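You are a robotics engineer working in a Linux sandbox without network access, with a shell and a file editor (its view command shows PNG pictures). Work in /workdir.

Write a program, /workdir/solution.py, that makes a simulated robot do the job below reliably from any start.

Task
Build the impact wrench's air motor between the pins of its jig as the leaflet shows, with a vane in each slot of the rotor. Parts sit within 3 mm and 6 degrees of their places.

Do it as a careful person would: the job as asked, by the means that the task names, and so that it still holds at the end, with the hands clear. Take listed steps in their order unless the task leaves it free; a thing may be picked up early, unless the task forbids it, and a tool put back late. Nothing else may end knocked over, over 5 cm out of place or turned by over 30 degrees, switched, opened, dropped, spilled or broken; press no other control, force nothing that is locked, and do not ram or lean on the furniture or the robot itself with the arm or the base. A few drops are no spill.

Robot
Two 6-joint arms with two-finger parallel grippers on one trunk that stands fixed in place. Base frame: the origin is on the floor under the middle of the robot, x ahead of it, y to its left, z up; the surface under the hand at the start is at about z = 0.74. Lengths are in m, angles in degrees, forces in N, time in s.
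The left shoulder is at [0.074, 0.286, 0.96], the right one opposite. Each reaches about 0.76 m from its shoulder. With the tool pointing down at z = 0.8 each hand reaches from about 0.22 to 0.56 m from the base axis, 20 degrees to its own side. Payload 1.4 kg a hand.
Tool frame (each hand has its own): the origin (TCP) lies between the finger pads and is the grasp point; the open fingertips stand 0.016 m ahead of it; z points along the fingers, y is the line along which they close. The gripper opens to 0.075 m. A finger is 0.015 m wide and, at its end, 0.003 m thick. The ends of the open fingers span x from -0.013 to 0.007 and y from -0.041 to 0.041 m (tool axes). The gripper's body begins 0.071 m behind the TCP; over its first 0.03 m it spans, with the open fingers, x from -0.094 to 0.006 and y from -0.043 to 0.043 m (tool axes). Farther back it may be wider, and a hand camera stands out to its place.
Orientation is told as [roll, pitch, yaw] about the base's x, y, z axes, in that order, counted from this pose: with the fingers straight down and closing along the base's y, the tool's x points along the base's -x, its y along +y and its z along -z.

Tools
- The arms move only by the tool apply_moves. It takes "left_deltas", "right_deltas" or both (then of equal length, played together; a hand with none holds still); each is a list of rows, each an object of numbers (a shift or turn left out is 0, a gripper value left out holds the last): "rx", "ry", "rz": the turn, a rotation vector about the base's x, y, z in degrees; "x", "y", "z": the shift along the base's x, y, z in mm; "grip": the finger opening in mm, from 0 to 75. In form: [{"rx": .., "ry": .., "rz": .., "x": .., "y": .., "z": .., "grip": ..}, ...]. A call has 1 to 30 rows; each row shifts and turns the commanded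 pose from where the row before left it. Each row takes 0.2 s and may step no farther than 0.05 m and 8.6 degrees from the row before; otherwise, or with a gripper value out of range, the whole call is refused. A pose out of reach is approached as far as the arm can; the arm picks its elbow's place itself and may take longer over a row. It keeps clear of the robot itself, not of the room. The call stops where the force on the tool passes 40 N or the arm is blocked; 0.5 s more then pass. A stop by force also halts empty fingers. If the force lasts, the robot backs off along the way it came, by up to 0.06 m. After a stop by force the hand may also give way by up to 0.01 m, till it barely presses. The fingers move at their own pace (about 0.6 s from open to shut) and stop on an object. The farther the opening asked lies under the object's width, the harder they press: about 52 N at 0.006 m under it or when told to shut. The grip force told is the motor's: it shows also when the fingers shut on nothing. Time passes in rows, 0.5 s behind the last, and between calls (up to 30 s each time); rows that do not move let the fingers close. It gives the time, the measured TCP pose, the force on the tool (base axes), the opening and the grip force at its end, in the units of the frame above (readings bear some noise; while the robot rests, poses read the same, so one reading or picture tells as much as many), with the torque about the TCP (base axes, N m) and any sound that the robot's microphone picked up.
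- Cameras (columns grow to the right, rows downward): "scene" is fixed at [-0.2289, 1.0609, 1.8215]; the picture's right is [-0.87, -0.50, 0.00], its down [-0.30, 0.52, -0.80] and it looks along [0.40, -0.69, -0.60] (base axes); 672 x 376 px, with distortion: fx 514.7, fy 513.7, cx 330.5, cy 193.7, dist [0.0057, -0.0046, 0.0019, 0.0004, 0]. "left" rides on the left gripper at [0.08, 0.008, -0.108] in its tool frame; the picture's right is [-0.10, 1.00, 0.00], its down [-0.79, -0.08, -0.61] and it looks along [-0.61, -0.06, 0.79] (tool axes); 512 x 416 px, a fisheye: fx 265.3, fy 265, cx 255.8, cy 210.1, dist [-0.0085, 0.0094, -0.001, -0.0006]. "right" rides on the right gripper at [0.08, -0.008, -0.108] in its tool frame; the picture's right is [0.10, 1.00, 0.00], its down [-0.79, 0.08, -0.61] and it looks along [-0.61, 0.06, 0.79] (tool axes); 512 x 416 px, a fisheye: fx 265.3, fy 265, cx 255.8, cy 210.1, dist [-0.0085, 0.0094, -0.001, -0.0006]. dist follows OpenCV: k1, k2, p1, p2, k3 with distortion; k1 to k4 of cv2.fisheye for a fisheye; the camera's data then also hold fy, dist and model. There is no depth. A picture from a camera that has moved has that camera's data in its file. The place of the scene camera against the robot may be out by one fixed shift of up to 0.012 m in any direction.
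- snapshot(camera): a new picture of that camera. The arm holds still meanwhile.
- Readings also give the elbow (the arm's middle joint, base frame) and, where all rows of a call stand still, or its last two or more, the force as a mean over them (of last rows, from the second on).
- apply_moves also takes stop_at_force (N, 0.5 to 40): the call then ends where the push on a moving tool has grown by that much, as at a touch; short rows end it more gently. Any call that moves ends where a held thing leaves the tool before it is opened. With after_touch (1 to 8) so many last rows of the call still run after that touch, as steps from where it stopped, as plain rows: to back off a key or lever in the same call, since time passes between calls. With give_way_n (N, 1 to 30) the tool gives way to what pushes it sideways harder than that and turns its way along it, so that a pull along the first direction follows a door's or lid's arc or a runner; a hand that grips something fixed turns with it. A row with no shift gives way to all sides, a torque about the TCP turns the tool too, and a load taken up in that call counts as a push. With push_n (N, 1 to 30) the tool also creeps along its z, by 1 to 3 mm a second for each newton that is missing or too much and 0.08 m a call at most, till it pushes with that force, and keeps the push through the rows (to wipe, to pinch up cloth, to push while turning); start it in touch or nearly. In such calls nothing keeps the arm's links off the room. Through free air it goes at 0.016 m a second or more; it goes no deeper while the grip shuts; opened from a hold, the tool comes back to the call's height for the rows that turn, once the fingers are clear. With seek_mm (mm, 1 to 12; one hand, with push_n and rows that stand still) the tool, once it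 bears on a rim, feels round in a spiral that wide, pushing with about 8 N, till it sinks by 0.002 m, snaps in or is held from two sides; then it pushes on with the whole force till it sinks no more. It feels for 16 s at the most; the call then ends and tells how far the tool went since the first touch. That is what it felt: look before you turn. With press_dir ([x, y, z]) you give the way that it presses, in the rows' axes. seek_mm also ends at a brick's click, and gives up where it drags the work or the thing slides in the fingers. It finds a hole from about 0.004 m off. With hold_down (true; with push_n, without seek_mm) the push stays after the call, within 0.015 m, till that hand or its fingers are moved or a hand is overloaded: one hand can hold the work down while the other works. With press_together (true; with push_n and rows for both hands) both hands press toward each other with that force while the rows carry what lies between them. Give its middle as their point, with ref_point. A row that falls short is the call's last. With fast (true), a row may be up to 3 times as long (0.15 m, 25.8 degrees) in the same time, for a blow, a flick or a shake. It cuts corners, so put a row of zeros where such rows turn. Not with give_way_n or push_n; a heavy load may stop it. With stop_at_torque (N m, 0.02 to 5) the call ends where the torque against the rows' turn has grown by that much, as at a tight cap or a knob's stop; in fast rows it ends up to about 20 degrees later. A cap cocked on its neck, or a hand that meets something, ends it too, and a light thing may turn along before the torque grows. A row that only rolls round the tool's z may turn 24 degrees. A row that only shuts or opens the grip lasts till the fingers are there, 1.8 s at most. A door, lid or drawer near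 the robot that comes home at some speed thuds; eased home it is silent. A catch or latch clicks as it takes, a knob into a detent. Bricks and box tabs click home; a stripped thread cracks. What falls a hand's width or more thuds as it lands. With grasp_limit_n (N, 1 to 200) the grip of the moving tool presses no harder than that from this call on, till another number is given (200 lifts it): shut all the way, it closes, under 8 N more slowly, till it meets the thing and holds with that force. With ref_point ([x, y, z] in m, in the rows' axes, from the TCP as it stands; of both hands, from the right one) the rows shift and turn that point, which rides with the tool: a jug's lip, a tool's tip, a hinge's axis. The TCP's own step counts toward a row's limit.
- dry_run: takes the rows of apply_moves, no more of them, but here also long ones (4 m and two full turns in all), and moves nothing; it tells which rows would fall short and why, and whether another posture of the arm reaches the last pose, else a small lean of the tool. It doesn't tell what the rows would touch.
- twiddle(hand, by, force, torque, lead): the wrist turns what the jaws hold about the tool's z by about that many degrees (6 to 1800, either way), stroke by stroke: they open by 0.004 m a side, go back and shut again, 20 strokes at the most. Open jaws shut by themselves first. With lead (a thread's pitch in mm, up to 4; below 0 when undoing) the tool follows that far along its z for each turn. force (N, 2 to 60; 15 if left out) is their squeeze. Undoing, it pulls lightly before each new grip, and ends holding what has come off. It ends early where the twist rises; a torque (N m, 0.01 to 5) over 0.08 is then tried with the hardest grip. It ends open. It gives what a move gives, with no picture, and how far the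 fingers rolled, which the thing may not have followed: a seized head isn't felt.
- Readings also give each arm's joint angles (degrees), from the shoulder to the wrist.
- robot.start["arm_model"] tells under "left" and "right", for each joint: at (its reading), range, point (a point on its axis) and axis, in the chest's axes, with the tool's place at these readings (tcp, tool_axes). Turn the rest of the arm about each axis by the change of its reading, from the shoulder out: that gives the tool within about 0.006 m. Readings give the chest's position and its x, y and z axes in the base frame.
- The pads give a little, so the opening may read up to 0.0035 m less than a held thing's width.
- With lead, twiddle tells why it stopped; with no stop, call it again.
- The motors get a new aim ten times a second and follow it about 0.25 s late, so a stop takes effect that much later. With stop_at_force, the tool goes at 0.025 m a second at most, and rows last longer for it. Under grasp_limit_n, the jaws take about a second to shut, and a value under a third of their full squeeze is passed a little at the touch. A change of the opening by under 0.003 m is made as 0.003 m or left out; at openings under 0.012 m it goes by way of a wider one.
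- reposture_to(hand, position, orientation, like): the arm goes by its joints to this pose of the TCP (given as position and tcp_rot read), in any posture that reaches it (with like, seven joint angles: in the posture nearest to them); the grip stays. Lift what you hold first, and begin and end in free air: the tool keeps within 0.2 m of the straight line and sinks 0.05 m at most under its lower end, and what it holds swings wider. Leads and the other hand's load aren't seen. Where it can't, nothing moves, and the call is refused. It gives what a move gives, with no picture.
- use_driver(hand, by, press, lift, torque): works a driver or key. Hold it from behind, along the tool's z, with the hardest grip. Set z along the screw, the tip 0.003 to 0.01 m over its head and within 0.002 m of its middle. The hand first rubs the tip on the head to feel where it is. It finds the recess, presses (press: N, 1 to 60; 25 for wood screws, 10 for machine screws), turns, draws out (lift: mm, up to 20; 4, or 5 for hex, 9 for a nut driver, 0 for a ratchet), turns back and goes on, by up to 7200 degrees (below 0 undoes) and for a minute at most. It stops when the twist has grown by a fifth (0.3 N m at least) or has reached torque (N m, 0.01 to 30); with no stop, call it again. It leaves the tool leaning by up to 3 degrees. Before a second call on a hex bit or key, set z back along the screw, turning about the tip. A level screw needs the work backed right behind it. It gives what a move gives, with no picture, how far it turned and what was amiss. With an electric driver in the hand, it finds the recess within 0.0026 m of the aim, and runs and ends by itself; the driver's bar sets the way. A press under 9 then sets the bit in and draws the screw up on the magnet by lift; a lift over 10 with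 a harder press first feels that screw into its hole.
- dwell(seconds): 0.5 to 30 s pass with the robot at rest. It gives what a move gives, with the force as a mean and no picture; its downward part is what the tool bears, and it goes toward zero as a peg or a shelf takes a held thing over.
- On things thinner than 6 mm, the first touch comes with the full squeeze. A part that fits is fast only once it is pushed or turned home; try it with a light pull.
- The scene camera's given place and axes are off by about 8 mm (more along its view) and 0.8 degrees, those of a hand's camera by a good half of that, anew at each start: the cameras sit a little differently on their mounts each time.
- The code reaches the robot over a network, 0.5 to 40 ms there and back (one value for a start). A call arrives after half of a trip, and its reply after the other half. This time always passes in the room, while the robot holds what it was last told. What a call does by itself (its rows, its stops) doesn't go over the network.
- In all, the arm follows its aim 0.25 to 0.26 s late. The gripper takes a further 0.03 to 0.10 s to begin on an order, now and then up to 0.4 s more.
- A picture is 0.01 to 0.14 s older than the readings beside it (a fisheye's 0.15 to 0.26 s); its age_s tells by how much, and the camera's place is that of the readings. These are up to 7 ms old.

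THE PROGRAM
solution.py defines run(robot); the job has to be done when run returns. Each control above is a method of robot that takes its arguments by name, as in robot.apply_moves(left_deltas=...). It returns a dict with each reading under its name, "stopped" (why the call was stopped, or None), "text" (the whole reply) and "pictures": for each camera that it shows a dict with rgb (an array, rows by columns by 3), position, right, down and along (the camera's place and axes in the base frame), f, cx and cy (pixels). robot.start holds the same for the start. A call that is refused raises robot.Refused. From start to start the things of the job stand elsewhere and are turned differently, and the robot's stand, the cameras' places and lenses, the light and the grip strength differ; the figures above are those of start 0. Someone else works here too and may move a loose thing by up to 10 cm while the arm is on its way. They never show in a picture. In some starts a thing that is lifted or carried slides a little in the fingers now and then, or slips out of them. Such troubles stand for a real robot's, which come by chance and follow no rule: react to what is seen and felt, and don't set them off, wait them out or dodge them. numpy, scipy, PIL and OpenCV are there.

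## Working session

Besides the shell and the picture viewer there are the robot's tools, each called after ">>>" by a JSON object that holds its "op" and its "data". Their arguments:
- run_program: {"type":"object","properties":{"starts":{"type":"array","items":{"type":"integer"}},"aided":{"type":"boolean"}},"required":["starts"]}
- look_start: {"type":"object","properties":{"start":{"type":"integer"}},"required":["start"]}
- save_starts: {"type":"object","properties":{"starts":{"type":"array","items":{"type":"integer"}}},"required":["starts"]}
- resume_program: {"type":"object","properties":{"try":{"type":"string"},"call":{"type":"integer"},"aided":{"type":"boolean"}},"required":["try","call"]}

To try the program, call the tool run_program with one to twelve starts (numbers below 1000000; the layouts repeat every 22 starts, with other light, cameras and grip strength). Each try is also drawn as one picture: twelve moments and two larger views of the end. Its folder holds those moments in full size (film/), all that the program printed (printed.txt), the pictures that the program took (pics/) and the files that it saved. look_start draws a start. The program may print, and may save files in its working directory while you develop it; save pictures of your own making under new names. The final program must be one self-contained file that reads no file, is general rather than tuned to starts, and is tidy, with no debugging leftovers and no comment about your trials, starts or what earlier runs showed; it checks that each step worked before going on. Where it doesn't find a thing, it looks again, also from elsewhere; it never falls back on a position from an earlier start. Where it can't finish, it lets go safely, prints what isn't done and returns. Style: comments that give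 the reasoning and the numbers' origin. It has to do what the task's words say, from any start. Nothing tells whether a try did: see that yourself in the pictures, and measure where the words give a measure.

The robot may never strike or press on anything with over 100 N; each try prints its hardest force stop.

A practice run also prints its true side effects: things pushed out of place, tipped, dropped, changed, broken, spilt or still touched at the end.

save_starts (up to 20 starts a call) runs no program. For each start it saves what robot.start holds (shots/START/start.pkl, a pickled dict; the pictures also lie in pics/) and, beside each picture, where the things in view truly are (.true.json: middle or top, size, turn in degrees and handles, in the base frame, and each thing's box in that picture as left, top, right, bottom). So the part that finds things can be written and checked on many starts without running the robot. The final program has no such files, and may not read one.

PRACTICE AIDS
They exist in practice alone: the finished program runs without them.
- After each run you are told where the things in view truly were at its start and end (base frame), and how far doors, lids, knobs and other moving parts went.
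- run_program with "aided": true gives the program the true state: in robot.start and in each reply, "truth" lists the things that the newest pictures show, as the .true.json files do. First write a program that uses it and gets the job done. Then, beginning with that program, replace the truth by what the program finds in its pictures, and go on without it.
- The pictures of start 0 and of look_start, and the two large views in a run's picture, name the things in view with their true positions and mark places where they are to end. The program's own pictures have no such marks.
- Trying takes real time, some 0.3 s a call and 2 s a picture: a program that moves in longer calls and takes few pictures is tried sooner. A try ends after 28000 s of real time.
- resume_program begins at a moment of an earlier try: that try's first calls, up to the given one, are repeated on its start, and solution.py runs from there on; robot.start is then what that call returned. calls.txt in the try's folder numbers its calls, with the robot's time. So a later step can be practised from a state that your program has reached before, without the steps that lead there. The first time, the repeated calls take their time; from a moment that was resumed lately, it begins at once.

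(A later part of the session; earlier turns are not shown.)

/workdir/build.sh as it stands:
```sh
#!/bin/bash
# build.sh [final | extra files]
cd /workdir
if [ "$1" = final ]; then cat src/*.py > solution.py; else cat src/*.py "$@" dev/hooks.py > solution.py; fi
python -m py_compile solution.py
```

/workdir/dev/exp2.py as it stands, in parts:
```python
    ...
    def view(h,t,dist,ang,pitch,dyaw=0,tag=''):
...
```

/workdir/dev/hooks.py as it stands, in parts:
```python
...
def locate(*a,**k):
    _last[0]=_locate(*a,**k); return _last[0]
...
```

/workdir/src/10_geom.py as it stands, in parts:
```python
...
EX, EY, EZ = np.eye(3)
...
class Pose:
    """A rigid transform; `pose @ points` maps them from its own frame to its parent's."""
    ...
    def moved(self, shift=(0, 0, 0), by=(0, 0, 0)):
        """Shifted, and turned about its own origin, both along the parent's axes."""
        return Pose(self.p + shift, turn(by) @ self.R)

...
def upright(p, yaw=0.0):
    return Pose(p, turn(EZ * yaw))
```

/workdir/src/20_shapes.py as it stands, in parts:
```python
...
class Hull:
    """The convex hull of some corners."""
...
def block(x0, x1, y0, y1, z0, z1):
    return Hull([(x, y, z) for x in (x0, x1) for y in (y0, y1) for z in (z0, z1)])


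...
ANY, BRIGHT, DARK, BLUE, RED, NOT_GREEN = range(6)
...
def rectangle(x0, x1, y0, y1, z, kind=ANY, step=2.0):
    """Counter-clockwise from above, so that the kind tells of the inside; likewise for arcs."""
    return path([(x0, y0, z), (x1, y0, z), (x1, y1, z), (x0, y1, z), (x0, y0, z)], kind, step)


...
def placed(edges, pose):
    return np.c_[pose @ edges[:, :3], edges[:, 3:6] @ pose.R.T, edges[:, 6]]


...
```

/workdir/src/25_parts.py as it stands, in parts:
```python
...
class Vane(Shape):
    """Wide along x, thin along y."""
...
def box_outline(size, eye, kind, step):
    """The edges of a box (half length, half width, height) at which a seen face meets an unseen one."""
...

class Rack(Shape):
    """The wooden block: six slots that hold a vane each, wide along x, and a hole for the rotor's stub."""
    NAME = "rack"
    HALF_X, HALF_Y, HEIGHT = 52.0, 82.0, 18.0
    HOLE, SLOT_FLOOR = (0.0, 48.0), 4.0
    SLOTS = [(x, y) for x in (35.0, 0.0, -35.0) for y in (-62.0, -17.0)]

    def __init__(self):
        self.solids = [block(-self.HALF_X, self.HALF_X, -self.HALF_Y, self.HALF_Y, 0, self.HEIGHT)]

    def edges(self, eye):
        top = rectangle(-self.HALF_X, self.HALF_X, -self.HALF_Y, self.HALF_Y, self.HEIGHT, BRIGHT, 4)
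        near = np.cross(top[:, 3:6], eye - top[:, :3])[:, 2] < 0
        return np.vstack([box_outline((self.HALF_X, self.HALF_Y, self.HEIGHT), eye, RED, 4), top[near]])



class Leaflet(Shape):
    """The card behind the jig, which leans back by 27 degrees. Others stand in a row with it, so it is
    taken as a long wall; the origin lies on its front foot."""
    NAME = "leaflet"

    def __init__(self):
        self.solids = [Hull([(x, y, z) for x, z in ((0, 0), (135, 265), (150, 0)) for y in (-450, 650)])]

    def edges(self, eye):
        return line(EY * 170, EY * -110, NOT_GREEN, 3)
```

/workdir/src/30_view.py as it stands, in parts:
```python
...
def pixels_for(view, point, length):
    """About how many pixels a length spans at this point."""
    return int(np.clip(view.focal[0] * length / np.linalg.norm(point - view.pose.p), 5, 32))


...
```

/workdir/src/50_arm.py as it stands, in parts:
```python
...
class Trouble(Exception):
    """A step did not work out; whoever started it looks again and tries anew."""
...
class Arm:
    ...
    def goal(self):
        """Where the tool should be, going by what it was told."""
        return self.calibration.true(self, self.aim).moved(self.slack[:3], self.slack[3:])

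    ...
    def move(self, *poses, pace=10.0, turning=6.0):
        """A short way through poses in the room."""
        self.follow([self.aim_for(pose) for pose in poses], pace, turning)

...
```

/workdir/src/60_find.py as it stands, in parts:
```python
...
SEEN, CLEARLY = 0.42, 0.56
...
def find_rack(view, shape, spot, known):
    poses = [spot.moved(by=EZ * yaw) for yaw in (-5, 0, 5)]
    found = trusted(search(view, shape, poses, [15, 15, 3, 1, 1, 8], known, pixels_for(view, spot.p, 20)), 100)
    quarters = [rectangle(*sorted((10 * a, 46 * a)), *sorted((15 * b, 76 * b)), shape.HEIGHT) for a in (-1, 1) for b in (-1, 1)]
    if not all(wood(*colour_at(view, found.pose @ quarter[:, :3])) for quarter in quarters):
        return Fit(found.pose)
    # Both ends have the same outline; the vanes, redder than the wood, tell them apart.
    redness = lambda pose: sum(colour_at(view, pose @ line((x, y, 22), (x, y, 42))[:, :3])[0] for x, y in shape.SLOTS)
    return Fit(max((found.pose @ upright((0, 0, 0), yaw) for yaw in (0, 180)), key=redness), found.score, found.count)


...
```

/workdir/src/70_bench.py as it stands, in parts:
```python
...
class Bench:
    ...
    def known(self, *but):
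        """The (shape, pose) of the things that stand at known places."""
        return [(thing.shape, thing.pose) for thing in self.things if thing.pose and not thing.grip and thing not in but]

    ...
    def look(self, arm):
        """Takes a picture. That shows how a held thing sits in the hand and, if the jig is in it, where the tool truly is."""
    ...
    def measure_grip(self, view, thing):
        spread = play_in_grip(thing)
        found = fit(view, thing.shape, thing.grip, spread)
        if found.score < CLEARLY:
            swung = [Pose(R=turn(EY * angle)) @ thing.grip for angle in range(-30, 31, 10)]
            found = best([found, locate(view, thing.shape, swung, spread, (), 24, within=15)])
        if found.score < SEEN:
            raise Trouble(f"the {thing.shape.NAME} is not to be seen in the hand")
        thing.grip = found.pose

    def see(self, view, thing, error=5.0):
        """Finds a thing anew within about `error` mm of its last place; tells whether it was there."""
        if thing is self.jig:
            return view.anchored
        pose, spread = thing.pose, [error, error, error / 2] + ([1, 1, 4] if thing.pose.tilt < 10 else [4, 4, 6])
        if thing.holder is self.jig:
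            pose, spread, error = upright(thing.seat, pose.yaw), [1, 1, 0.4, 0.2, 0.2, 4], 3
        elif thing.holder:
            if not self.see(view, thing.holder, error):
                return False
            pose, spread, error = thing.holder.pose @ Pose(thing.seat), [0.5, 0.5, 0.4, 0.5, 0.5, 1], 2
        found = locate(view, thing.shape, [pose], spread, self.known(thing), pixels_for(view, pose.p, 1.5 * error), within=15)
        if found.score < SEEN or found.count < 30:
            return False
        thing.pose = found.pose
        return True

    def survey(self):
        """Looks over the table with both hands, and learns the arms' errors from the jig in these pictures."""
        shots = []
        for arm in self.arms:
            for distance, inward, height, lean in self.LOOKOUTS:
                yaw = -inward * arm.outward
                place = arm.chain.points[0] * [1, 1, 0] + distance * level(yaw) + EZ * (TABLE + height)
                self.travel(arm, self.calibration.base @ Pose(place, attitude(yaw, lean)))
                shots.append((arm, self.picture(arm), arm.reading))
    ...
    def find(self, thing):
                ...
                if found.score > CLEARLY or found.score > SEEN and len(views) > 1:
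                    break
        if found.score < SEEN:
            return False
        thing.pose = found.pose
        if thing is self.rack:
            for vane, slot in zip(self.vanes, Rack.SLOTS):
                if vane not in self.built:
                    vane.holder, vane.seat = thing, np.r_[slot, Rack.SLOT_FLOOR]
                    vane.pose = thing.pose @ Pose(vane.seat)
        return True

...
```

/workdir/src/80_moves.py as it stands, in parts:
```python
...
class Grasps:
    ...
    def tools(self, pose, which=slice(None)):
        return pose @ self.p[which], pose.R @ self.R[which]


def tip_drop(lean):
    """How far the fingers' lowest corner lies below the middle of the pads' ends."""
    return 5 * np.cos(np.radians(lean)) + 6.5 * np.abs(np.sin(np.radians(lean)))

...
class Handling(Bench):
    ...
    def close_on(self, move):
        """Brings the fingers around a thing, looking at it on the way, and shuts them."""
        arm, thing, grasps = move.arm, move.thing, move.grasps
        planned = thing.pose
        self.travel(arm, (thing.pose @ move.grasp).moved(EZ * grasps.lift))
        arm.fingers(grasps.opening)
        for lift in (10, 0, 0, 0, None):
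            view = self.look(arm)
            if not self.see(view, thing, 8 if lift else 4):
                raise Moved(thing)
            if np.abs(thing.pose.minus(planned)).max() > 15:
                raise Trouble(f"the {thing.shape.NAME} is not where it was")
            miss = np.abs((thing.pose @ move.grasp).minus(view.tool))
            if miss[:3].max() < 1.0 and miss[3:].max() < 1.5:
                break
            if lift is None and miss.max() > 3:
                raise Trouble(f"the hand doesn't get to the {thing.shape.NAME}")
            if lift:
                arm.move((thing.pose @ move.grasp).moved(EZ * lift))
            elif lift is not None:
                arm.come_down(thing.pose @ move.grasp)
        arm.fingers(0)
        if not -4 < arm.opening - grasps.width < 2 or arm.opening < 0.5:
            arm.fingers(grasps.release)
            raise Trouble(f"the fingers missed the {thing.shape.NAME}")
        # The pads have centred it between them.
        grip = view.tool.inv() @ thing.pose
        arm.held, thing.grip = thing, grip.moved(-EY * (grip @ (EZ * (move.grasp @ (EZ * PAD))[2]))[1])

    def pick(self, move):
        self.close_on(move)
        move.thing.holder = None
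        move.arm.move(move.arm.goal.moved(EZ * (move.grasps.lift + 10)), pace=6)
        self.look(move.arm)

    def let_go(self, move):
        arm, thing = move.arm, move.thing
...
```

View /workdir/tmp/a.png

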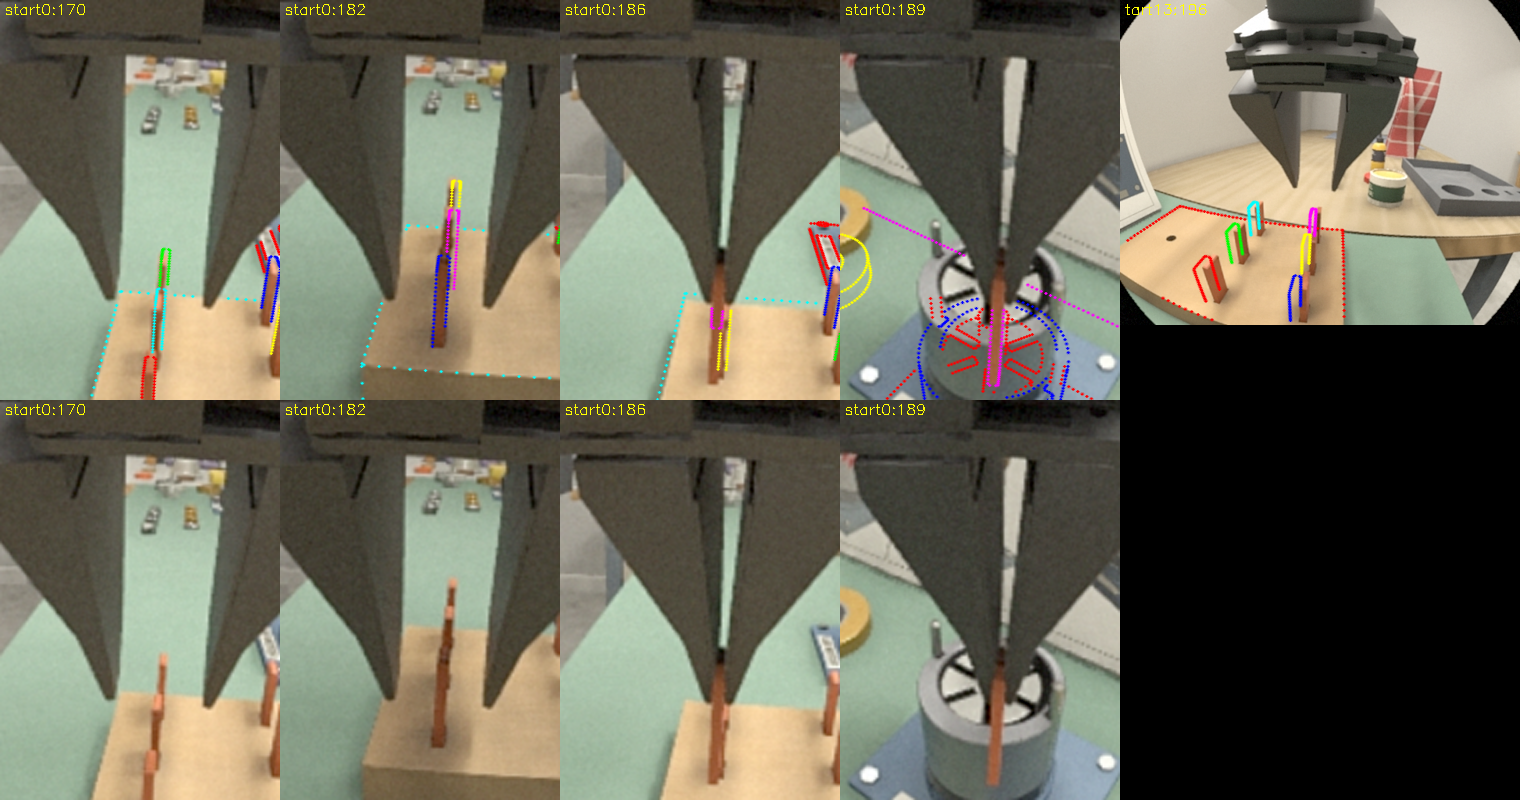

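```bash
cd /workdir && python - <<'E'
s=open('src/25_parts.py').read()
old=s[s.index("class Rack(Shape):"):s.index("class Leaflet(Shape):")]
new='''class Rack(Shape):
    """The wooden block: six slots that hold a vane each, wide along x, and a hole for the rotor's stub.
    With `vanes`, the vanes in these slots count as part of it."""
    NAME = "rack"
    HALF_X, HALF_Y, HEIGHT, HOLE = 52.0, 82.0, 18.0, (0.0, 48.0)
    SLOTS = [np.array([x, y, 4.0]) for x in (35, 0, -35) for y in (-62, -17)]

    def __init__(self, vanes=()):
        self.vanes = vanes
        self.solids = [block(-self.HALF_X, self.HALF_X, -self.HALF_Y, self.HALF_Y, 0, self.HEIGHT)]
        self.solids += [Hull(Vane().solids[0].corners + slot) for slot in vanes]

    def edges(self, eye):
        top = rectangle(-self.HALF_X, self.HALF_X, -self.HALF_Y, self.HALF_Y, self.HEIGHT, BRIGHT, 4)
        near = np.cross(top[:, 3:6], eye - top[:, :3])[:, 2] < 0
        vanes = [placed(Vane().edges(eye - slot), Pose(slot))[::2] for slot in self.vanes]
        return np.vstack([box_outline((self.HALF_X, self.HALF_Y, self.HEIGHT), eye, RED, 4), top[near], *vanes])


'''
s=s.replace(old,new); open('src/25_parts.py','w').write(s)
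s=open('src/60_find.py').read()
s=s.replace("for x, y in shape.SLOTS)","for x, y, _ in shape.SLOTS)"); open('src/60_find.py','w').write(s)
s=open('src/70_bench.py').read()
old=s[s.index('    def see(self'):s.index('    def survey(self')]
new='''    def see(self, view, thing, error=5.0):
        """Finds a thing anew within about `error` mm of its last place; tells whether it was there."""
        if thing is self.jig:
            return view.anchored
        if thing.holder is self.rack:  # a vane alone is too small and too like its neighbours
            thing = self.rack
        shape, pose, racked = thing.shape, thing.pose, [vane for vane in self.vanes if vane.holder is thing]
        spread = [error, error, error / 2] + ([1, 1, 4] if pose.tilt < 10 else [4, 4, 6])
        if thing.holder is self.jig:
            pose, spread, error = upright(thing.seat, pose.yaw), [1, 1, 0.4, 0.2, 0.2, 4], 3
        elif thing is self.rack:
            shape = Rack([vane.seat for vane in racked])
        found = locate(view, shape, [pose], spread, self.known(thing, *racked), pixels_for(view, pose.p, 1.5 * error), within=15)
        if found.score < SEEN or found.count < 30:
            return False
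        thing.pose = found.pose
        for vane in racked:
            vane.pose = found.pose @ Pose(vane.seat)
        return True

'''
s=s.replace(old,new).replace("vane.holder, vane.seat = thing, np.r_[slot, Rack.SLOT_FLOOR]","vane.holder, vane.seat = thing, slot")
s=s.replace("        if found.score < CLEARLY:\n            swung","        if found.score < CLEARLY and thing.shape.SYMMETRY:\n            swung")
open('src/70_bench.py','w').write(s)
s=open('src/80_moves.py').read()
s=s.replace('''        move.arm.move(move.arm.goal.moved(EZ * (move.grasps.lift + 10)), pace=6)
        self.look(move.arm)
''','''        move.arm.move(move.arm.goal.moved(EZ * (move.grasps.lift + 10)), pace=6)
        if not move.grasps.holds(move.arm):
            raise Trouble(f"the {move.thing.shape.NAME} has slipped from the fingers")
''').replace("        if not -4 < arm.opening - grasps.width < 2 or arm.opening < 0.5:\n","        if not grasps.holds(arm):\n")
s=s.replace('''        return pose @ self.p[which], pose.R @ self.R[which]
''','''        return pose @ self.p[which], pose.R @ self.R[which]

    def holds(self, arm):
        """The pads give a little, so the opening reads less than the width."""
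        return max(self.width - 3.5, 0.8) < arm.opening < self.width + 2
''')
open('src/80_moves.py','w').write(s)
E
./build.sh; grep "look right A tool \[-102.9" runs/019_start0/log.txt | cut -c1-200
```

```text
[186] look right A tool [-102.9 -188.9   84.2] corr [-1.5  2.2  1.1 -0.9 -0.2 -0. ] lag [-0.6 -0.2 -0.5] open 2.0 F [-0.3 -0.3 -1.4] held [-103.1 -172.8   55.8] y-90.7 t19.8
```

>>> {"op": "run_program", "data": {"starts": [0,13]}}

```text
start 0: the program ran to its end; ended at 235 s after 188 calls; force stops 0; side effects: vm vane is still touched; picture: runs/020_start0/film.png
truly, at the start (base frame, m): black end plate middle [0.399, 0.132, 0.746], turned -38.0 degrees; motor cylinder middle [0.384, -0.029, 0.76], turned -17.0 degrees; slotted rotor middle [0.511, -0.147, 0.783], turned -91.0 degrees; bronze end plate middle [0.528, 0.141, 0.746], turned -145.0 degrees; fibre vane middle [0.401, -0.111, 0.764], turned -91.0 degrees; fibre vane middle [0.446, -0.111, 0.764], turned -91.0 degrees; fibre vane middle [0.4, -0.146, 0.764], turned -91.0 degrees; fibre vane middle [0.445, -0.146, 0.764], turned -91.0 degrees; fibre vane middle [0.4, -0.181, 0.764], turned -91.0 degrees; fibre vane middle [0.445, -0.181, 0.764], turned -91.0 degrees; chisel grease pot middle [0.346, -0.337, 0.76], turned -90.0 degrees; spare motor brush middle [0.421, -0.377, 0.754], turned -90.0 degrees; vane rack middle [0.463, -0.147, 0.749], turned -91.0 degrees; red pot lid middle [0.348, -0.428, 0.745], turned 90.0 degrees; spare motor brush middle [0.421, -0.437, 0.754], turned -90.0 degrees; care kit tray middle [0.181, -0.432, 0.752], turned -90.0 degrees
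truly, at the end (base frame, m): black end plate middle [0.501, 0.005, 0.762], turned -90.0 degrees; motor cylinder middle [0.501, 0.005, 0.788], turned -90.0 degrees; slotted rotor middle [0.501, 0.005, 0.793], turned -90.0 degrees; bronze end plate middle [0.528, 0.141, 0.746], turned -145.0 degrees; fibre vane middle [0.4, -0.111, 0.764], turned -91.0 degrees; fibre vane middle [0.399, -0.146, 0.764], turned -91.0 degrees; fibre vane middle [0.513, 0.014, 0.83], turned -150.0 degrees; air motor leaflet middle [0.686, 0.053, 0.873], turned -88.0 degrees; vane rack middle [0.462, -0.147, 0.749], turned -91.0 degrees; steel planet gear middle [0.366, 0.406, 0.746], turned -90.0 degrees; steel planet gear middle [0.366, 0.354, 0.746], turned -90.0 degrees; steel planet gear middle [0.366, 0.458, 0.746], turned -90.0 degrees; steel planet gear middle [0.366, 0.51, 0.746], turned -90.0 degrees; small ball bearing middle [0.421, 0.405, 0.744], turned -90.0 degrees; bronze planet gear middle [0.421, 0.453, 0.745], turned -90.0 degrees; bronze planet gear middle [0.421, 0.505, 0.745], turned -90.0 degrees
miss(self,*a); L('  miss',m); return m
  File "solution.py", line 1437, in miss
    view = self.look(arm)
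  File "solution.py", line 1620, in look
    try: v=_look(self,arm)
           ~~~~~^^^^^^^^^^
  File "solution.py", line 1142, in look
    self.measure_grip(view, arm.held)
    ~~~~~~~~~~~~~~~~~^^^^^^^^^^^^^^^^
  File "solution.py", line 1648, in mg
    try: _mg(self,view,thing)
         ~~~^^^^^^^^^^^^^^^^^
  File "solution.py", line 1169, in measure_grip
    raise Trouble(f"the {thing.shape.NAME} is not to be seen in the hand")
<run_path>.Trouble: the vane is not to be seen in the hand

start 13: the program ran to its end; ended at 239 s after 193 calls; force stops 0; side effects: vm vane is still touched; picture: runs/020_start13/film.png
truly, at the start (base frame, m): black end plate middle [0.51, 0.163, 0.746], turned 101.0 degrees; motor cylinder middle [0.52, 0.072, 0.76], turned -102.0 degrees; slotted rotor middle [0.62, -0.204, 0.783], turned -83.0 degrees; bronze end plate middle [0.651, 0.165, 0.746], turned -69.0 degrees; fibre vane middle [0.506, -0.182, 0.764], turned -83.0 degrees; fibre vane middle [0.551, -0.176, 0.764], turned -83.0 degrees; fibre vane middle [0.51, -0.216, 0.764], turned -83.0 degrees; fibre vane middle [0.555, -0.211, 0.764], turned -83.0 degrees; fibre vane middle [0.514, -0.251, 0.764], turned -83.0 degrees; fibre vane middle [0.559, -0.246, 0.764], turned -83.0 degrees; steel planet gear middle [0.466, 0.408, 0.746], turned -90.0 degrees; steel planet gear middle [0.466, 0.46, 0.746], turned -90.0 degrees; steel planet gear middle [0.466, 0.356, 0.746], turned -90.0 degrees; chisel grease pot middle [0.446, -0.387, 0.76], turned -90.0 degrees; steel planet gear middle [0.466, 0.304, 0.746], turned -90.0 degrees; care kit tray middle [0.281, -0.482, 0.752], turned -90.0 degrees
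truly, at the end (base frame, m): black end plate middle [0.601, -0.045, 0.762], turned 90.0 degrees; motor cylinder middle [0.601, -0.045, 0.788], turned -90.0 degrees; slotted rotor middle [0.601, -0.045, 0.793], turned -89.0 degrees; bronze end plate middle [0.651, 0.165, 0.746], turned -69.0 degrees; fibre vane middle [0.502, -0.182, 0.764], turned -83.0 degrees; fibre vane middle [0.547, -0.177, 0.764], turned -83.0 degrees; fibre vane middle [0.507, -0.217, 0.764], turned -83.0 degrees; fibre vane middle [0.551, -0.212, 0.764], turned -83.0 degrees; fibre vane middle [0.614, -0.034, 0.828], turned 32.0 degrees; fibre vane middle [0.555, -0.247, 0.764], turned -83.0 degrees; air motor leaflet middle [0.798, -0.045, 0.873], turned -90.0 degrees; vane rack middle [0.569, -0.21, 0.749], turned -83.0 degrees; steel planet gear middle [0.466, 0.408, 0.746], turned -90.0 degrees; steel planet gear middle [0.466, 0.356, 0.746], turned -90.0 degrees; steel planet gear middle [0.466, 0.46, 0.746], turned -90.0 degrees; steel planet gear middle [0.466, 0.304, 0.746], turned -90.0 degrees
miss(self,*a); L('  miss',m); return m
  File "solution.py", line 1437, in miss
    view = self.look(arm)
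  File "solution.py", line 1620, in look
    try: v=_look(self,arm)
           ~~~~~^^^^^^^^^^
  File "solution.py", line 1142, in look
    self.measure_grip(view, arm.held)
    ~~~~~~~~~~~~~~~~~^^^^^^^^^^^^^^^^
  File "solution.py", line 1648, in mg
    try: _mg(self,view,thing)
         ~~~^^^^^^^^^^^^^^^^^
  File "solution.py", line 1169, in measure_grip
    raise Trouble(f"the {thing.shape.NAME} is not to be seen in the hand")
<run_path>.Trouble: the vane is not to be seen in the hand
```

```bash
cd /workdir && ls && wc -l src/* dev/*.py
```

```text
__pycache__
build.sh
dev
pics
runs
shots
solution.py
src
start0
tmp
    78 src/10_geom.py
   118 src/20_shapes.py
   233 src/25_parts.py
   297 src/30_view.py
    63 src/40_chain.py
   174 src/50_arm.py
   124 src/60_find.py
   213 src/70_bench.py
   194 src/80_moves.py
   101 src/90_job.py
    46 dev/bundle.py
    42 dev/common.py
    16 dev/data.py
    24 dev/exp1.py
    35 dev/exp2.py
    30 dev/exp3.py
     6 dev/exp4.py
    26 dev/exp5.py
    13 dev/exp6.py
     9 dev/exp7.py
    24 dev/exp8.py
    29 dev/explib.py
    83 dev/hooks.py
    32 dev/kin.py
    20 dev/offline.py
     9 dev/plot.py
    28 dev/show.py
    16 dev/v.py
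    18 dev/zoom.py
  2101 total
```

```bash
cd /workdir && cat src/10_geom* src/20_shapes* src/25_parts*
```

```text
from functools import cached_property

import cv2
import numpy as np
from scipy.spatial import ConvexHull
from scipy.spatial.transform import Rotation

# ---------------------------------------------------------------- geometry (mm, degrees)

EX, EY, EZ = np.eye(3)


def unit(v):
    return v / np.maximum(np.linalg.norm(v, axis=-1, keepdims=True), 1e-12)


def turn(vector):
    """Rotation matrix of a rotation vector in degrees."""
    return Rotation.from_rotvec(vector, degrees=True).as_matrix()


def turn_of(matrix):
    return Rotation.from_matrix(matrix).as_rotvec(degrees=True)


def turn_onto(a, b):
    """The smallest rotation that takes direction a to direction b."""
    axis = np.cross(a, b)
    return turn(unit(axis) * np.degrees(np.arctan2(np.linalg.norm(axis), a @ b)))


def heading(v):
    return np.degrees(np.arctan2(v[1], v[0]))


def level(angle):
    """The level unit vector with this heading."""
    return np.array([np.cos(np.radians(angle)), np.sin(np.radians(angle)), 0.0])


def wrap(angle, period=360.0):
    return (angle + period / 2) % period - period / 2


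class Pose:
    """A rigid transform; `pose @ points` maps them from its own frame to its parent's."""

    def __init__(self, p=(0, 0, 0), R=np.eye(3)):
        self.p, self.R = np.array(p, float), np.array(R, float)

    def __matmul__(self, other):
        if isinstance(other, Pose):
            return Pose(self.R @ other.p + self.p, self.R @ other.R)
        return np.asarray(other, float) @ self.R.T + self.p

    def inv(self):
        return Pose(-self.R.T @ self.p, self.R.T)

    def moved(self, shift=(0, 0, 0), by=(0, 0, 0)):
        """Shifted, and turned about its own origin, both along the parent's axes."""
        return Pose(self.p + shift, turn(by) @ self.R)

    def minus(self, other):
        """The shift and the turn that lead from `other` to this pose, as six numbers."""
        return np.r_[self.p - other.p, turn_of(self.R @ other.R.T)]

    @property
    def yaw(self):
        return heading((turn_onto(self.R[:, 2], EZ) @ self.R)[:, 0])

    @property
    def tilt(self):
        return np.degrees(np.arccos(np.clip(self.R[2, 2], -1, 1)))


def upright(p, yaw=0.0):
    return Pose(p, turn(EZ * yaw))


# ---------------------------------------------------------------- shapes: edges to look for, solids that hide them and are in the way

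class Round:
    """A solid cylinder or a tube along z."""

    def __init__(self, radius, z0, z1, centre=(0, 0), bore=0.0, bore_centre=(0, 0)):
        self.radius, self.z0, self.z1, self.bore = radius, z0, z1, bore
        self.centre, self.bore_centre = np.array(centre, float), np.array(bore_centre, float)
        self.points = np.vstack([arc(radius, z, step=7, centre=centre)[:, :3] for z in np.linspace(z0, z1, int((z1 - z0) / 10) + 2)])

    def gap(self, points):
        """About how far points lie outside."""
        sideways = np.linalg.norm(points[..., :2] - self.centre, axis=-1) - self.radius
        return np.maximum(sideways, np.maximum(self.z0 - points[..., 2], points[..., 2] - self.z1))

    def hides(self, points, eye, grow):
        step = eye - points

        def span(radius, centre):
            """The stretch of point + t * step that lies within this radius."""
            o, d = points[:, :2] - centre, step[:, :2]
            a = (d * d).sum(1) + 1e-9
            mid = -(o * d).sum(1) / a
            half = mid ** 2 - ((o * o).sum(1) - radius ** 2) / a
            half = np.where(half > 0, np.sqrt(np.abs(half)), -1.0)
            return mid - half, mid + half

        dz = np.where(np.abs(step[:, 2]) < 1e-6, 1e-6, step[:, 2])
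        ta, tb = (self.z0 - grow - points[:, 2]) / dz, (self.z1 + grow - points[:, 2]) / dz
        t0, t1 = span(self.radius + grow, self.centre)
        t0 = np.maximum(np.maximum(t0, np.minimum(ta, tb)), 0)
        t1 = np.minimum(np.minimum(t1, np.maximum(ta, tb)), 1)
        hit = t0 < t1
        if self.bore:
            b0, b1 = span(self.bore - grow, self.bore_centre)
            hit &= (t0 < b0) | (t1 > b1)
        return hit


class Hull:
    """The convex hull of some corners."""

    def __init__(self, corners):
        hull = ConvexHull(corners)
        self.corners, self.planes = hull.points, np.unique(hull.equations.round(6), axis=0)
        self.sides = {tuple(sorted(pair)) for face in hull.simplices for pair in zip(face, np.roll(face, 1))}

    @property
    def points(self):
        ends = self.corners[np.array(list(self.sides))]
        between = [np.linspace(a, b, min(4, int(np.linalg.norm(b - a) / 25)) + 2)[1:-1] for a, b in ends]
        return np.vstack([self.corners] + between)

    def gap(self, points):
        return (points @ self.planes[:, :3].T + self.planes[:, 3]).max(-1)

    def hides(self, points, eye, grow):
        outside = points @ self.planes[:, :3].T + self.planes[:, 3] - grow
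        rate = (eye - points) @ self.planes[:, :3].T
        t = -outside / np.where(np.abs(rate) < 1e-9, 1e-9, rate)
        return np.where(rate < 0, t, 0).max(1).clip(0) < np.where(rate >= 0, t, 1).min(1).clip(None, 1)


def block(x0, x1, y0, y1, z0, z1):
    return Hull([(x, y, z) for x in (x0, x1) for y in (y0, y1) for z in (z0, z1)])


# An edge is sampled as rows of seven numbers: a point, the edge's direction, and its kind.
# The kind tells what is known of its two sides: seen from the camera, the side to the left
# of the direction is the brighter, the bluer, ... one. (Weights of red, green and blue.)
ANY, BRIGHT, DARK, BLUE, RED, NOT_GREEN = range(6)
KINDS = unit(np.array([(0, 0, 0), (1, 1, 1), (-1, -1, -1), (-0.3, -0.7, 1), (1, -0.8, -0.2), (0.7, -1, 0.3)], np.float32))


def line(a, b, kind=ANY, step=2.0, margin=0.6):
    a, b = np.array(a, float), np.array(b, float)
    length = np.linalg.norm(b - a)
    count = max(2, int(round(length / step)))
    s = np.linspace(margin, length - margin, count)
    return np.c_[a + np.outer(s, (b - a) / length), np.tile(np.r_[(b - a) / length, kind], (count, 1))]


def path(corners, kind=ANY, step=2.0):
    return np.vstack([line(a, b, kind, step) for a, b in zip(corners, corners[1:])])


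def rectangle(x0, x1, y0, y1, z, kind=ANY, step=2.0):
    """Counter-clockwise from above, so that the kind tells of the inside; likewise for arcs."""
    return path([(x0, y0, z), (x1, y0, z), (x1, y1, z), (x0, y1, z), (x0, y0, z)], kind, step)


def arc(radius, z, kind=ANY, first=0.0, last=360.0, step=2.0, centre=(0, 0)):
    count = max(3, int(np.radians(last - first) * radius / step))
    a = np.radians(first + (last - first) * (np.arange(count) + 0.5) / count)
    c, s = np.cos(a), np.sin(a)
    return np.c_[centre[0] + radius * c, centre[1] + radius * s, z + 0 * a, -s, c, 0 * a, kind + 0 * a]


def flanks(radius, z0, z1, eye, kind=ANY, step=2.0, centre=(0, 0)):
    """The two outlines of a cylinder's side as seen from `eye`."""
    to_eye = eye[:2] - centre
    distance = np.linalg.norm(to_eye)
    if distance < 1.2 * radius:
        return np.zeros((0, 7))
    spread = np.degrees(np.arccos(radius / distance))
    left, right = (np.r_[centre, 0] + radius * level(heading(to_eye) + side * spread) for side in (-1, 1))
    return np.vstack([line(left + EZ * z1, left + EZ * z0, kind, step), line(right + EZ * z0, right + EZ * z1, kind, step)])


def placed(edges, pose):
    return np.c_[pose @ edges[:, :3], edges[:, 3:6] @ pose.R.T, edges[:, 6]]


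def spun(edges, angles):
    """Copies of some edges, turned about z."""
    return np.vstack([placed(edges, upright((0, 0, 0), a)) for a in angles])


# ---------------------------------------------------------------- the things, as measured in close-up pictures
# Each stands upright in its own frame, with the origin in the middle of its underside.

def facing(eye, radius, centre=(0, 0)):
    """The headings between which a cylinder's side faces the eye."""
    to_eye = eye[:2] - centre
    spread = np.degrees(np.arccos(min(0.99, radius / max(np.linalg.norm(to_eye), 1e-6))))
    return heading(to_eye) - spread, heading(to_eye) + spread


def off_slots(edges, count, half_width):
    """Without the samples that fall into one of `count` radial slots, the first of which lies along x."""
    angle = wrap(np.degrees(np.arctan2(edges[:, 1], edges[:, 0])), 360 / count)
    return edges[np.hypot(edges[:, 0], edges[:, 1]) * np.abs(np.sin(np.radians(angle))) > half_width + 0.5]


class Shape:
    """`solids` make up a thing's body. `outline` gives the edges that stay put when a round thing
    turns about its axis, `marks` those that go round with it; it looks the same every SYMMETRY degrees."""
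    SYMMETRY = None

    @cached_property
    def points(self):
        return np.vstack([solid.points for solid in self.solids])

    def gap(self, points):
        return np.min([solid.gap(points) for solid in self.solids], axis=0)

    def edges(self, eye):
        return np.vstack([self.outline(eye), self.marks(eye)])


class Only(Shape):
    """A shape with some of its edges."""

    def __init__(self, shape, edges):
        self.solids, self.edges = shape.solids, edges


class Hand(Shape):
    """The gripper in the tool frame, at one opening; `whole` adds what its own camera never sees."""

    def __init__(self, opening, whole=False):
        self.half = opening / 2
        self.solids = [block(-94, 8, -62, 62, -140, -58)]
        for side in (1, -1):
            ends = [(6.5, 16, 2.7), (-6.5, 16, 2.7), (6.5, -10, 7.2), (-26, -10, 7.2)]
            roots = [(6.5, -10, 7.2), (-26, -10, 7.2), (6.5, -50, 23.5), (-58, -37, 18), (6.5, -62, 23.5), (-88, -62, 23.5)]
            for corners in (ends, roots):
                self.solids.append(Hull([(x, side * (self.half + y), z) for x, z, thick in corners for y in (0, thick)]))
        if whole:
            camera = Pose((80, 0, -108), turn(EY * -37.6)) @ block(-16, 16, -26, 26, -30, 5).corners
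            self.solids += [Hull(np.vstack([camera, block(0, 8, -26, 26, -150, -120).corners])), block(-85, -5, -40, 40, -240, -140)]

    def edges(self, eye):
        """The fingers' outlines: their outer edge on the camera's side, the tip, and the far edge of the pad."""
        outer = [(6.5, 22.1, -46), (6.5, 7.2, -10), (6.5, 2.65, 15.8), (6.5, 0.45, 15.8)]
        inner = [(-7.0, 0.45, 15), (-20, 0.45, 0), (-33, 0.45, -20)]
        return np.vstack([path([(x, side * (self.half + y), z) for x, y, z in corners[::side]], DARK)
                          for side in (1, -1) for corners in (outer, inner)])


class Jig(Shape):
    """The blue plate with its seat; the two pins stand on the y axis. FOOT and BRIM are where its chamfered edges show."""
    NAME = "jig"
    HALF_X, HALF_Y, FOOT, BASE = 42.2, 50.15, 1.4, 5.8
    SEAT_R, BRIM, SEAT, HOLE_R = 29.1, 14.5, 16.0, 6.8
    SCREW_X, SCREW_Y, SCREW_Z, SCREW_R = 34.2, 42.25, 8.7, 3.9
    LABEL_0, LABEL_1, LABEL_Y = -40.5, -30.8, 26.3
    PIN_Y, PIN_R, PIN_TOP = 25.6, 1.85, 84.5

    def __init__(self):
        self.solids = [block(-self.HALF_X, self.HALF_X, -self.HALF_Y, self.HALF_Y, 0, self.BASE),
                       Round(self.SEAT_R, 0, self.BRIM, bore=self.HOLE_R)]
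        self.solids += [Round(self.PIN_R, 0, self.PIN_TOP, (0, y)) for y in (-self.PIN_Y, self.PIN_Y)]

    def edges(self, eye):
        rim = rectangle(-self.HALF_X, self.HALF_X, -self.HALF_Y, self.HALF_Y, self.FOOT, BLUE, 2.5)
        rim[np.cross(rim[:, 3:6], eye - rim[:, :3])[:, 2] > 0, 2] = self.BASE  # far sides show their upper edge
        out = [rim, rectangle(self.LABEL_0, self.LABEL_1, -self.LABEL_Y, self.LABEL_Y, self.BASE, BRIGHT, 2.5),
               arc(self.SEAT_R, self.BRIM, step=3), arc(self.HOLE_R, self.BRIM, DARK)]
        out += [arc(self.SCREW_R, self.SCREW_Z, BRIGHT, centre=(a * self.SCREW_X, b * self.SCREW_Y))
                for a in (-1, 1) for b in (-1, 1)]
        out += [flanks(self.PIN_R, self.SEAT + 2, self.PIN_TOP - 3, eye, step=2.5, centre=(0, y))
                for y in (-self.PIN_Y, self.PIN_Y)]
        return np.vstack(out)


class Ring(Shape):
    """What the end plates and the cylinder share: a round outside with two notches on the x axis."""
    RADIUS, NOTCH_R, NOTCH_HALF = 27.0, 23.0, 2.5
    SYMMETRY, BORE_AT = 180, (0.0, 0.0)

    def __init__(self):
        self.solids = [Round(self.RADIUS, 0, self.HEIGHT, bore=self.BORE, bore_centre=self.BORE_AT)]

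    def outline(self, eye):
        first, last = facing(eye, self.RADIUS)
        rim = [arc(self.RADIUS, self.HEIGHT, self.SHOULDER, first, last), arc(self.RADIUS, 0, self.FOOT, first, last),
               arc(self.RADIUS, self.HEIGHT, self.BACK, last, first + 360), flanks(self.RADIUS, 0, self.HEIGHT, eye, self.FOOT)]
        return np.vstack([off_slots(np.vstack(rim), 2, self.NOTCH_HALF), self.face()])

    def marks(self, eye):
        r, y, z = self.NOTCH_R, self.NOTCH_HALF, self.HEIGHT
        x = np.sqrt(self.RADIUS ** 2 - y ** 2)
        notch = [path([(x, y, z), (r, y, z), (r, -y, z), (x, -y, z)], self.NOTCH, 0.9),
                 line((x, y, 0), (x, y, z), self.NOTCH), line((x, -y, z), (x, -y, 0), self.NOTCH)]
        return spun(np.vstack(notch), (0, 180))


class BlackPlate(Ring):
    NAME, HEIGHT, BORE = "black end plate", 11.5, 4.9
    BACK, SHOULDER, FOOT, NOTCH = DARK, BRIGHT, DARK, ANY

    def face(self):
        return arc(self.BORE, self.HEIGHT, step=1.5)


class BronzePlate(Ring):
    NAME, HEIGHT, BORE, SEAL_IN, SEAL_OUT = "bronze end plate", 12.0, 5.75, 8.14, 12.13
    BACK, SHOULDER, FOOT, NOTCH = NOT_GREEN, BRIGHT, NOT_GREEN, DARK

    def face(self):
        return np.vstack([arc(self.BORE, self.HEIGHT, DARK), arc(self.SEAL_IN, self.HEIGHT, BRIGHT),
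                          arc(self.SEAL_OUT, self.HEIGHT, DARK)])


class Cylinder(Ring):
    """Its bore is off the middle, so that the rotor touches the thick wall."""
    NAME, HEIGHT, BORE, BORE_AT, SYMMETRY = "cylinder", 40.0, 21.15, (0.0, 3.0), 360
    BACK, SHOULDER, FOOT, NOTCH = ANY, BRIGHT, DARK, DARK

    def face(self):
        return np.zeros((0, 7))

    def marks(self, eye):
        return np.vstack([super().marks(eye), arc(self.BORE, self.HEIGHT - 0.5, DARK, centre=self.BORE_AT),
                          arc(self.BORE, 0, BRIGHT, centre=self.BORE_AT)])


class Rotor(Shape):
    """The origin is under the slotted body; the stub hangs below it, the splined shaft stands on it."""
    NAME, SYMMETRY = "rotor", 60
    RADIUS, HEIGHT, SLOT_R, SLOT_HALF = 18.0, 40.0, 6.4, 1.85
    SHAFT_R, SHAFT_TOP, STUB_R, STUB = 5.0, 60.6, 4.5, 11.0

    def __init__(self):
        self.solids = [Round(self.RADIUS, 0, self.HEIGHT), Round(self.SHAFT_R, 0, self.SHAFT_TOP),
                       Round(self.STUB_R, -self.STUB, 0)]

    def ends(self, eye):
        return np.vstack([flanks(self.SHAFT_R - 0.3, self.HEIGHT, self.SHAFT_TOP, eye), arc(self.SHAFT_R, self.SHAFT_TOP, step=1.5),
                          flanks(self.STUB_R, -self.STUB, 0, eye), arc(self.STUB_R, -self.STUB, step=1.5)])

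    def rims(self):
        return off_slots(np.vstack([arc(self.RADIUS, self.HEIGHT), arc(self.RADIUS, 0)]), 6, self.SLOT_HALF)

    def outline(self, eye):
        return np.vstack([self.rims(), flanks(self.RADIUS, 0, self.HEIGHT, eye), self.ends(eye)])

    def edges(self, eye):
        """Without the flanks: they mirror what is behind them, and the nearest slot would be taken for them."""
        return np.vstack([self.rims(), self.ends(eye), self.marks(eye)])

    def marks(self, eye):
        r, y, z = self.SLOT_R, self.SLOT_HALF, self.HEIGHT
        x = np.sqrt(self.RADIUS ** 2 - y ** 2)
        mouth = lambda height: [(x, y, height), (r, y, height), (r, -y, height), (x, -y, height)]
        # An end face shows its slots unless it is seen at a glancing angle; the lower one lies in the shade.
        up = unit(eye - EZ * z / 2)[2]
        slot = [line((x, y, 0), (x, y, z), ANY), line((x, -y, z), (x, -y, 0), ANY)]
        slot += [path(mouth(z), DARK, 1.2)] if up > 0.25 else [path(mouth(0)[::-1], ANY, 4)] if up < -0.5 else []
        slots = spun(np.vstack(slot), range(0, 360, 60))
        # A slot seen from the side is too narrow to show both of its edges.
        aslant = (unit(slots[:, :2]) * unit(eye[:2] - slots[:, :2])).sum(1) < 0.35
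        return slots[~(aslant & (np.abs(slots[:, 5]) > 0.5))]


class Vane(Shape):
    """Wide along x, thin along y."""
    NAME = "vane"
    HALF_X, HALF_Y, HEIGHT = 5.5, 1.5, 40.0

    def __init__(self):
        self.solids = [block(-self.HALF_X, self.HALF_X, -self.HALF_Y, self.HALF_Y, 0, self.HEIGHT)]

    def edges(self, eye):
        return box_outline((self.HALF_X, self.HALF_Y, self.HEIGHT), eye, RED, 1.2)


def box_outline(size, eye, kind, step):
    """The edges of a box (half length, half width, height) at which a seen face meets an unseen one."""
    half, middle = np.array(size) * [1, 1, 0.5], EZ * size[2] / 2
    seen = lambda normal: normal @ (eye - middle) > np.abs(normal) @ half
    out = []
    for front in np.vstack([np.eye(3), -np.eye(3)]):
        for back in np.vstack([np.eye(3), -np.eye(3)]):
            if front @ back == 0 and seen(front) and not seen(back):
                along = np.cross(front, back)
                out.append(line(middle + (front + back - along) * half, middle + (front + back + along) * half, kind, step))
    return np.vstack(out)


class Rack(Shape):
    """The wooden block: six slots that hold a vane each, wide along x, and a hole for the rotor's stub.
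    With `vanes`, the vanes in these slots count as part of it."""
    NAME = "rack"
    HALF_X, HALF_Y, HEIGHT, HOLE = 52.0, 82.0, 18.0, (0.0, 48.0)
    SLOTS = [np.array([x, y, 4.0]) for x in (35, 0, -35) for y in (-62, -17)]

    def __init__(self, vanes=()):
        self.vanes = vanes
        self.solids = [block(-self.HALF_X, self.HALF_X, -self.HALF_Y, self.HALF_Y, 0, self.HEIGHT)]
        self.solids += [Hull(Vane().solids[0].corners + slot) for slot in vanes]

    def edges(self, eye):
        top = rectangle(-self.HALF_X, self.HALF_X, -self.HALF_Y, self.HALF_Y, self.HEIGHT, BRIGHT, 4)
        near = np.cross(top[:, 3:6], eye - top[:, :3])[:, 2] < 0
        vanes = [placed(Vane().edges(eye - slot), Pose(slot))[::2] for slot in self.vanes]
        return np.vstack([box_outline((self.HALF_X, self.HALF_Y, self.HEIGHT), eye, RED, 4), top[near], *vanes])


class Leaflet(Shape):
    """The card behind the jig, which leans back by 27 degrees. Others stand in a row with it, so it is
    taken as a long wall; the origin lies on its front foot."""
    NAME = "leaflet"

    def __init__(self):
        self.solids = [Hull([(x, y, z) for x, z in ((0, 0), (135, 265), (150, 0)) for y in (-450, 650)])]

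    def edges(self, eye):
        return line(EY * 170, EY * -110, NOT_GREEN, 3)
```

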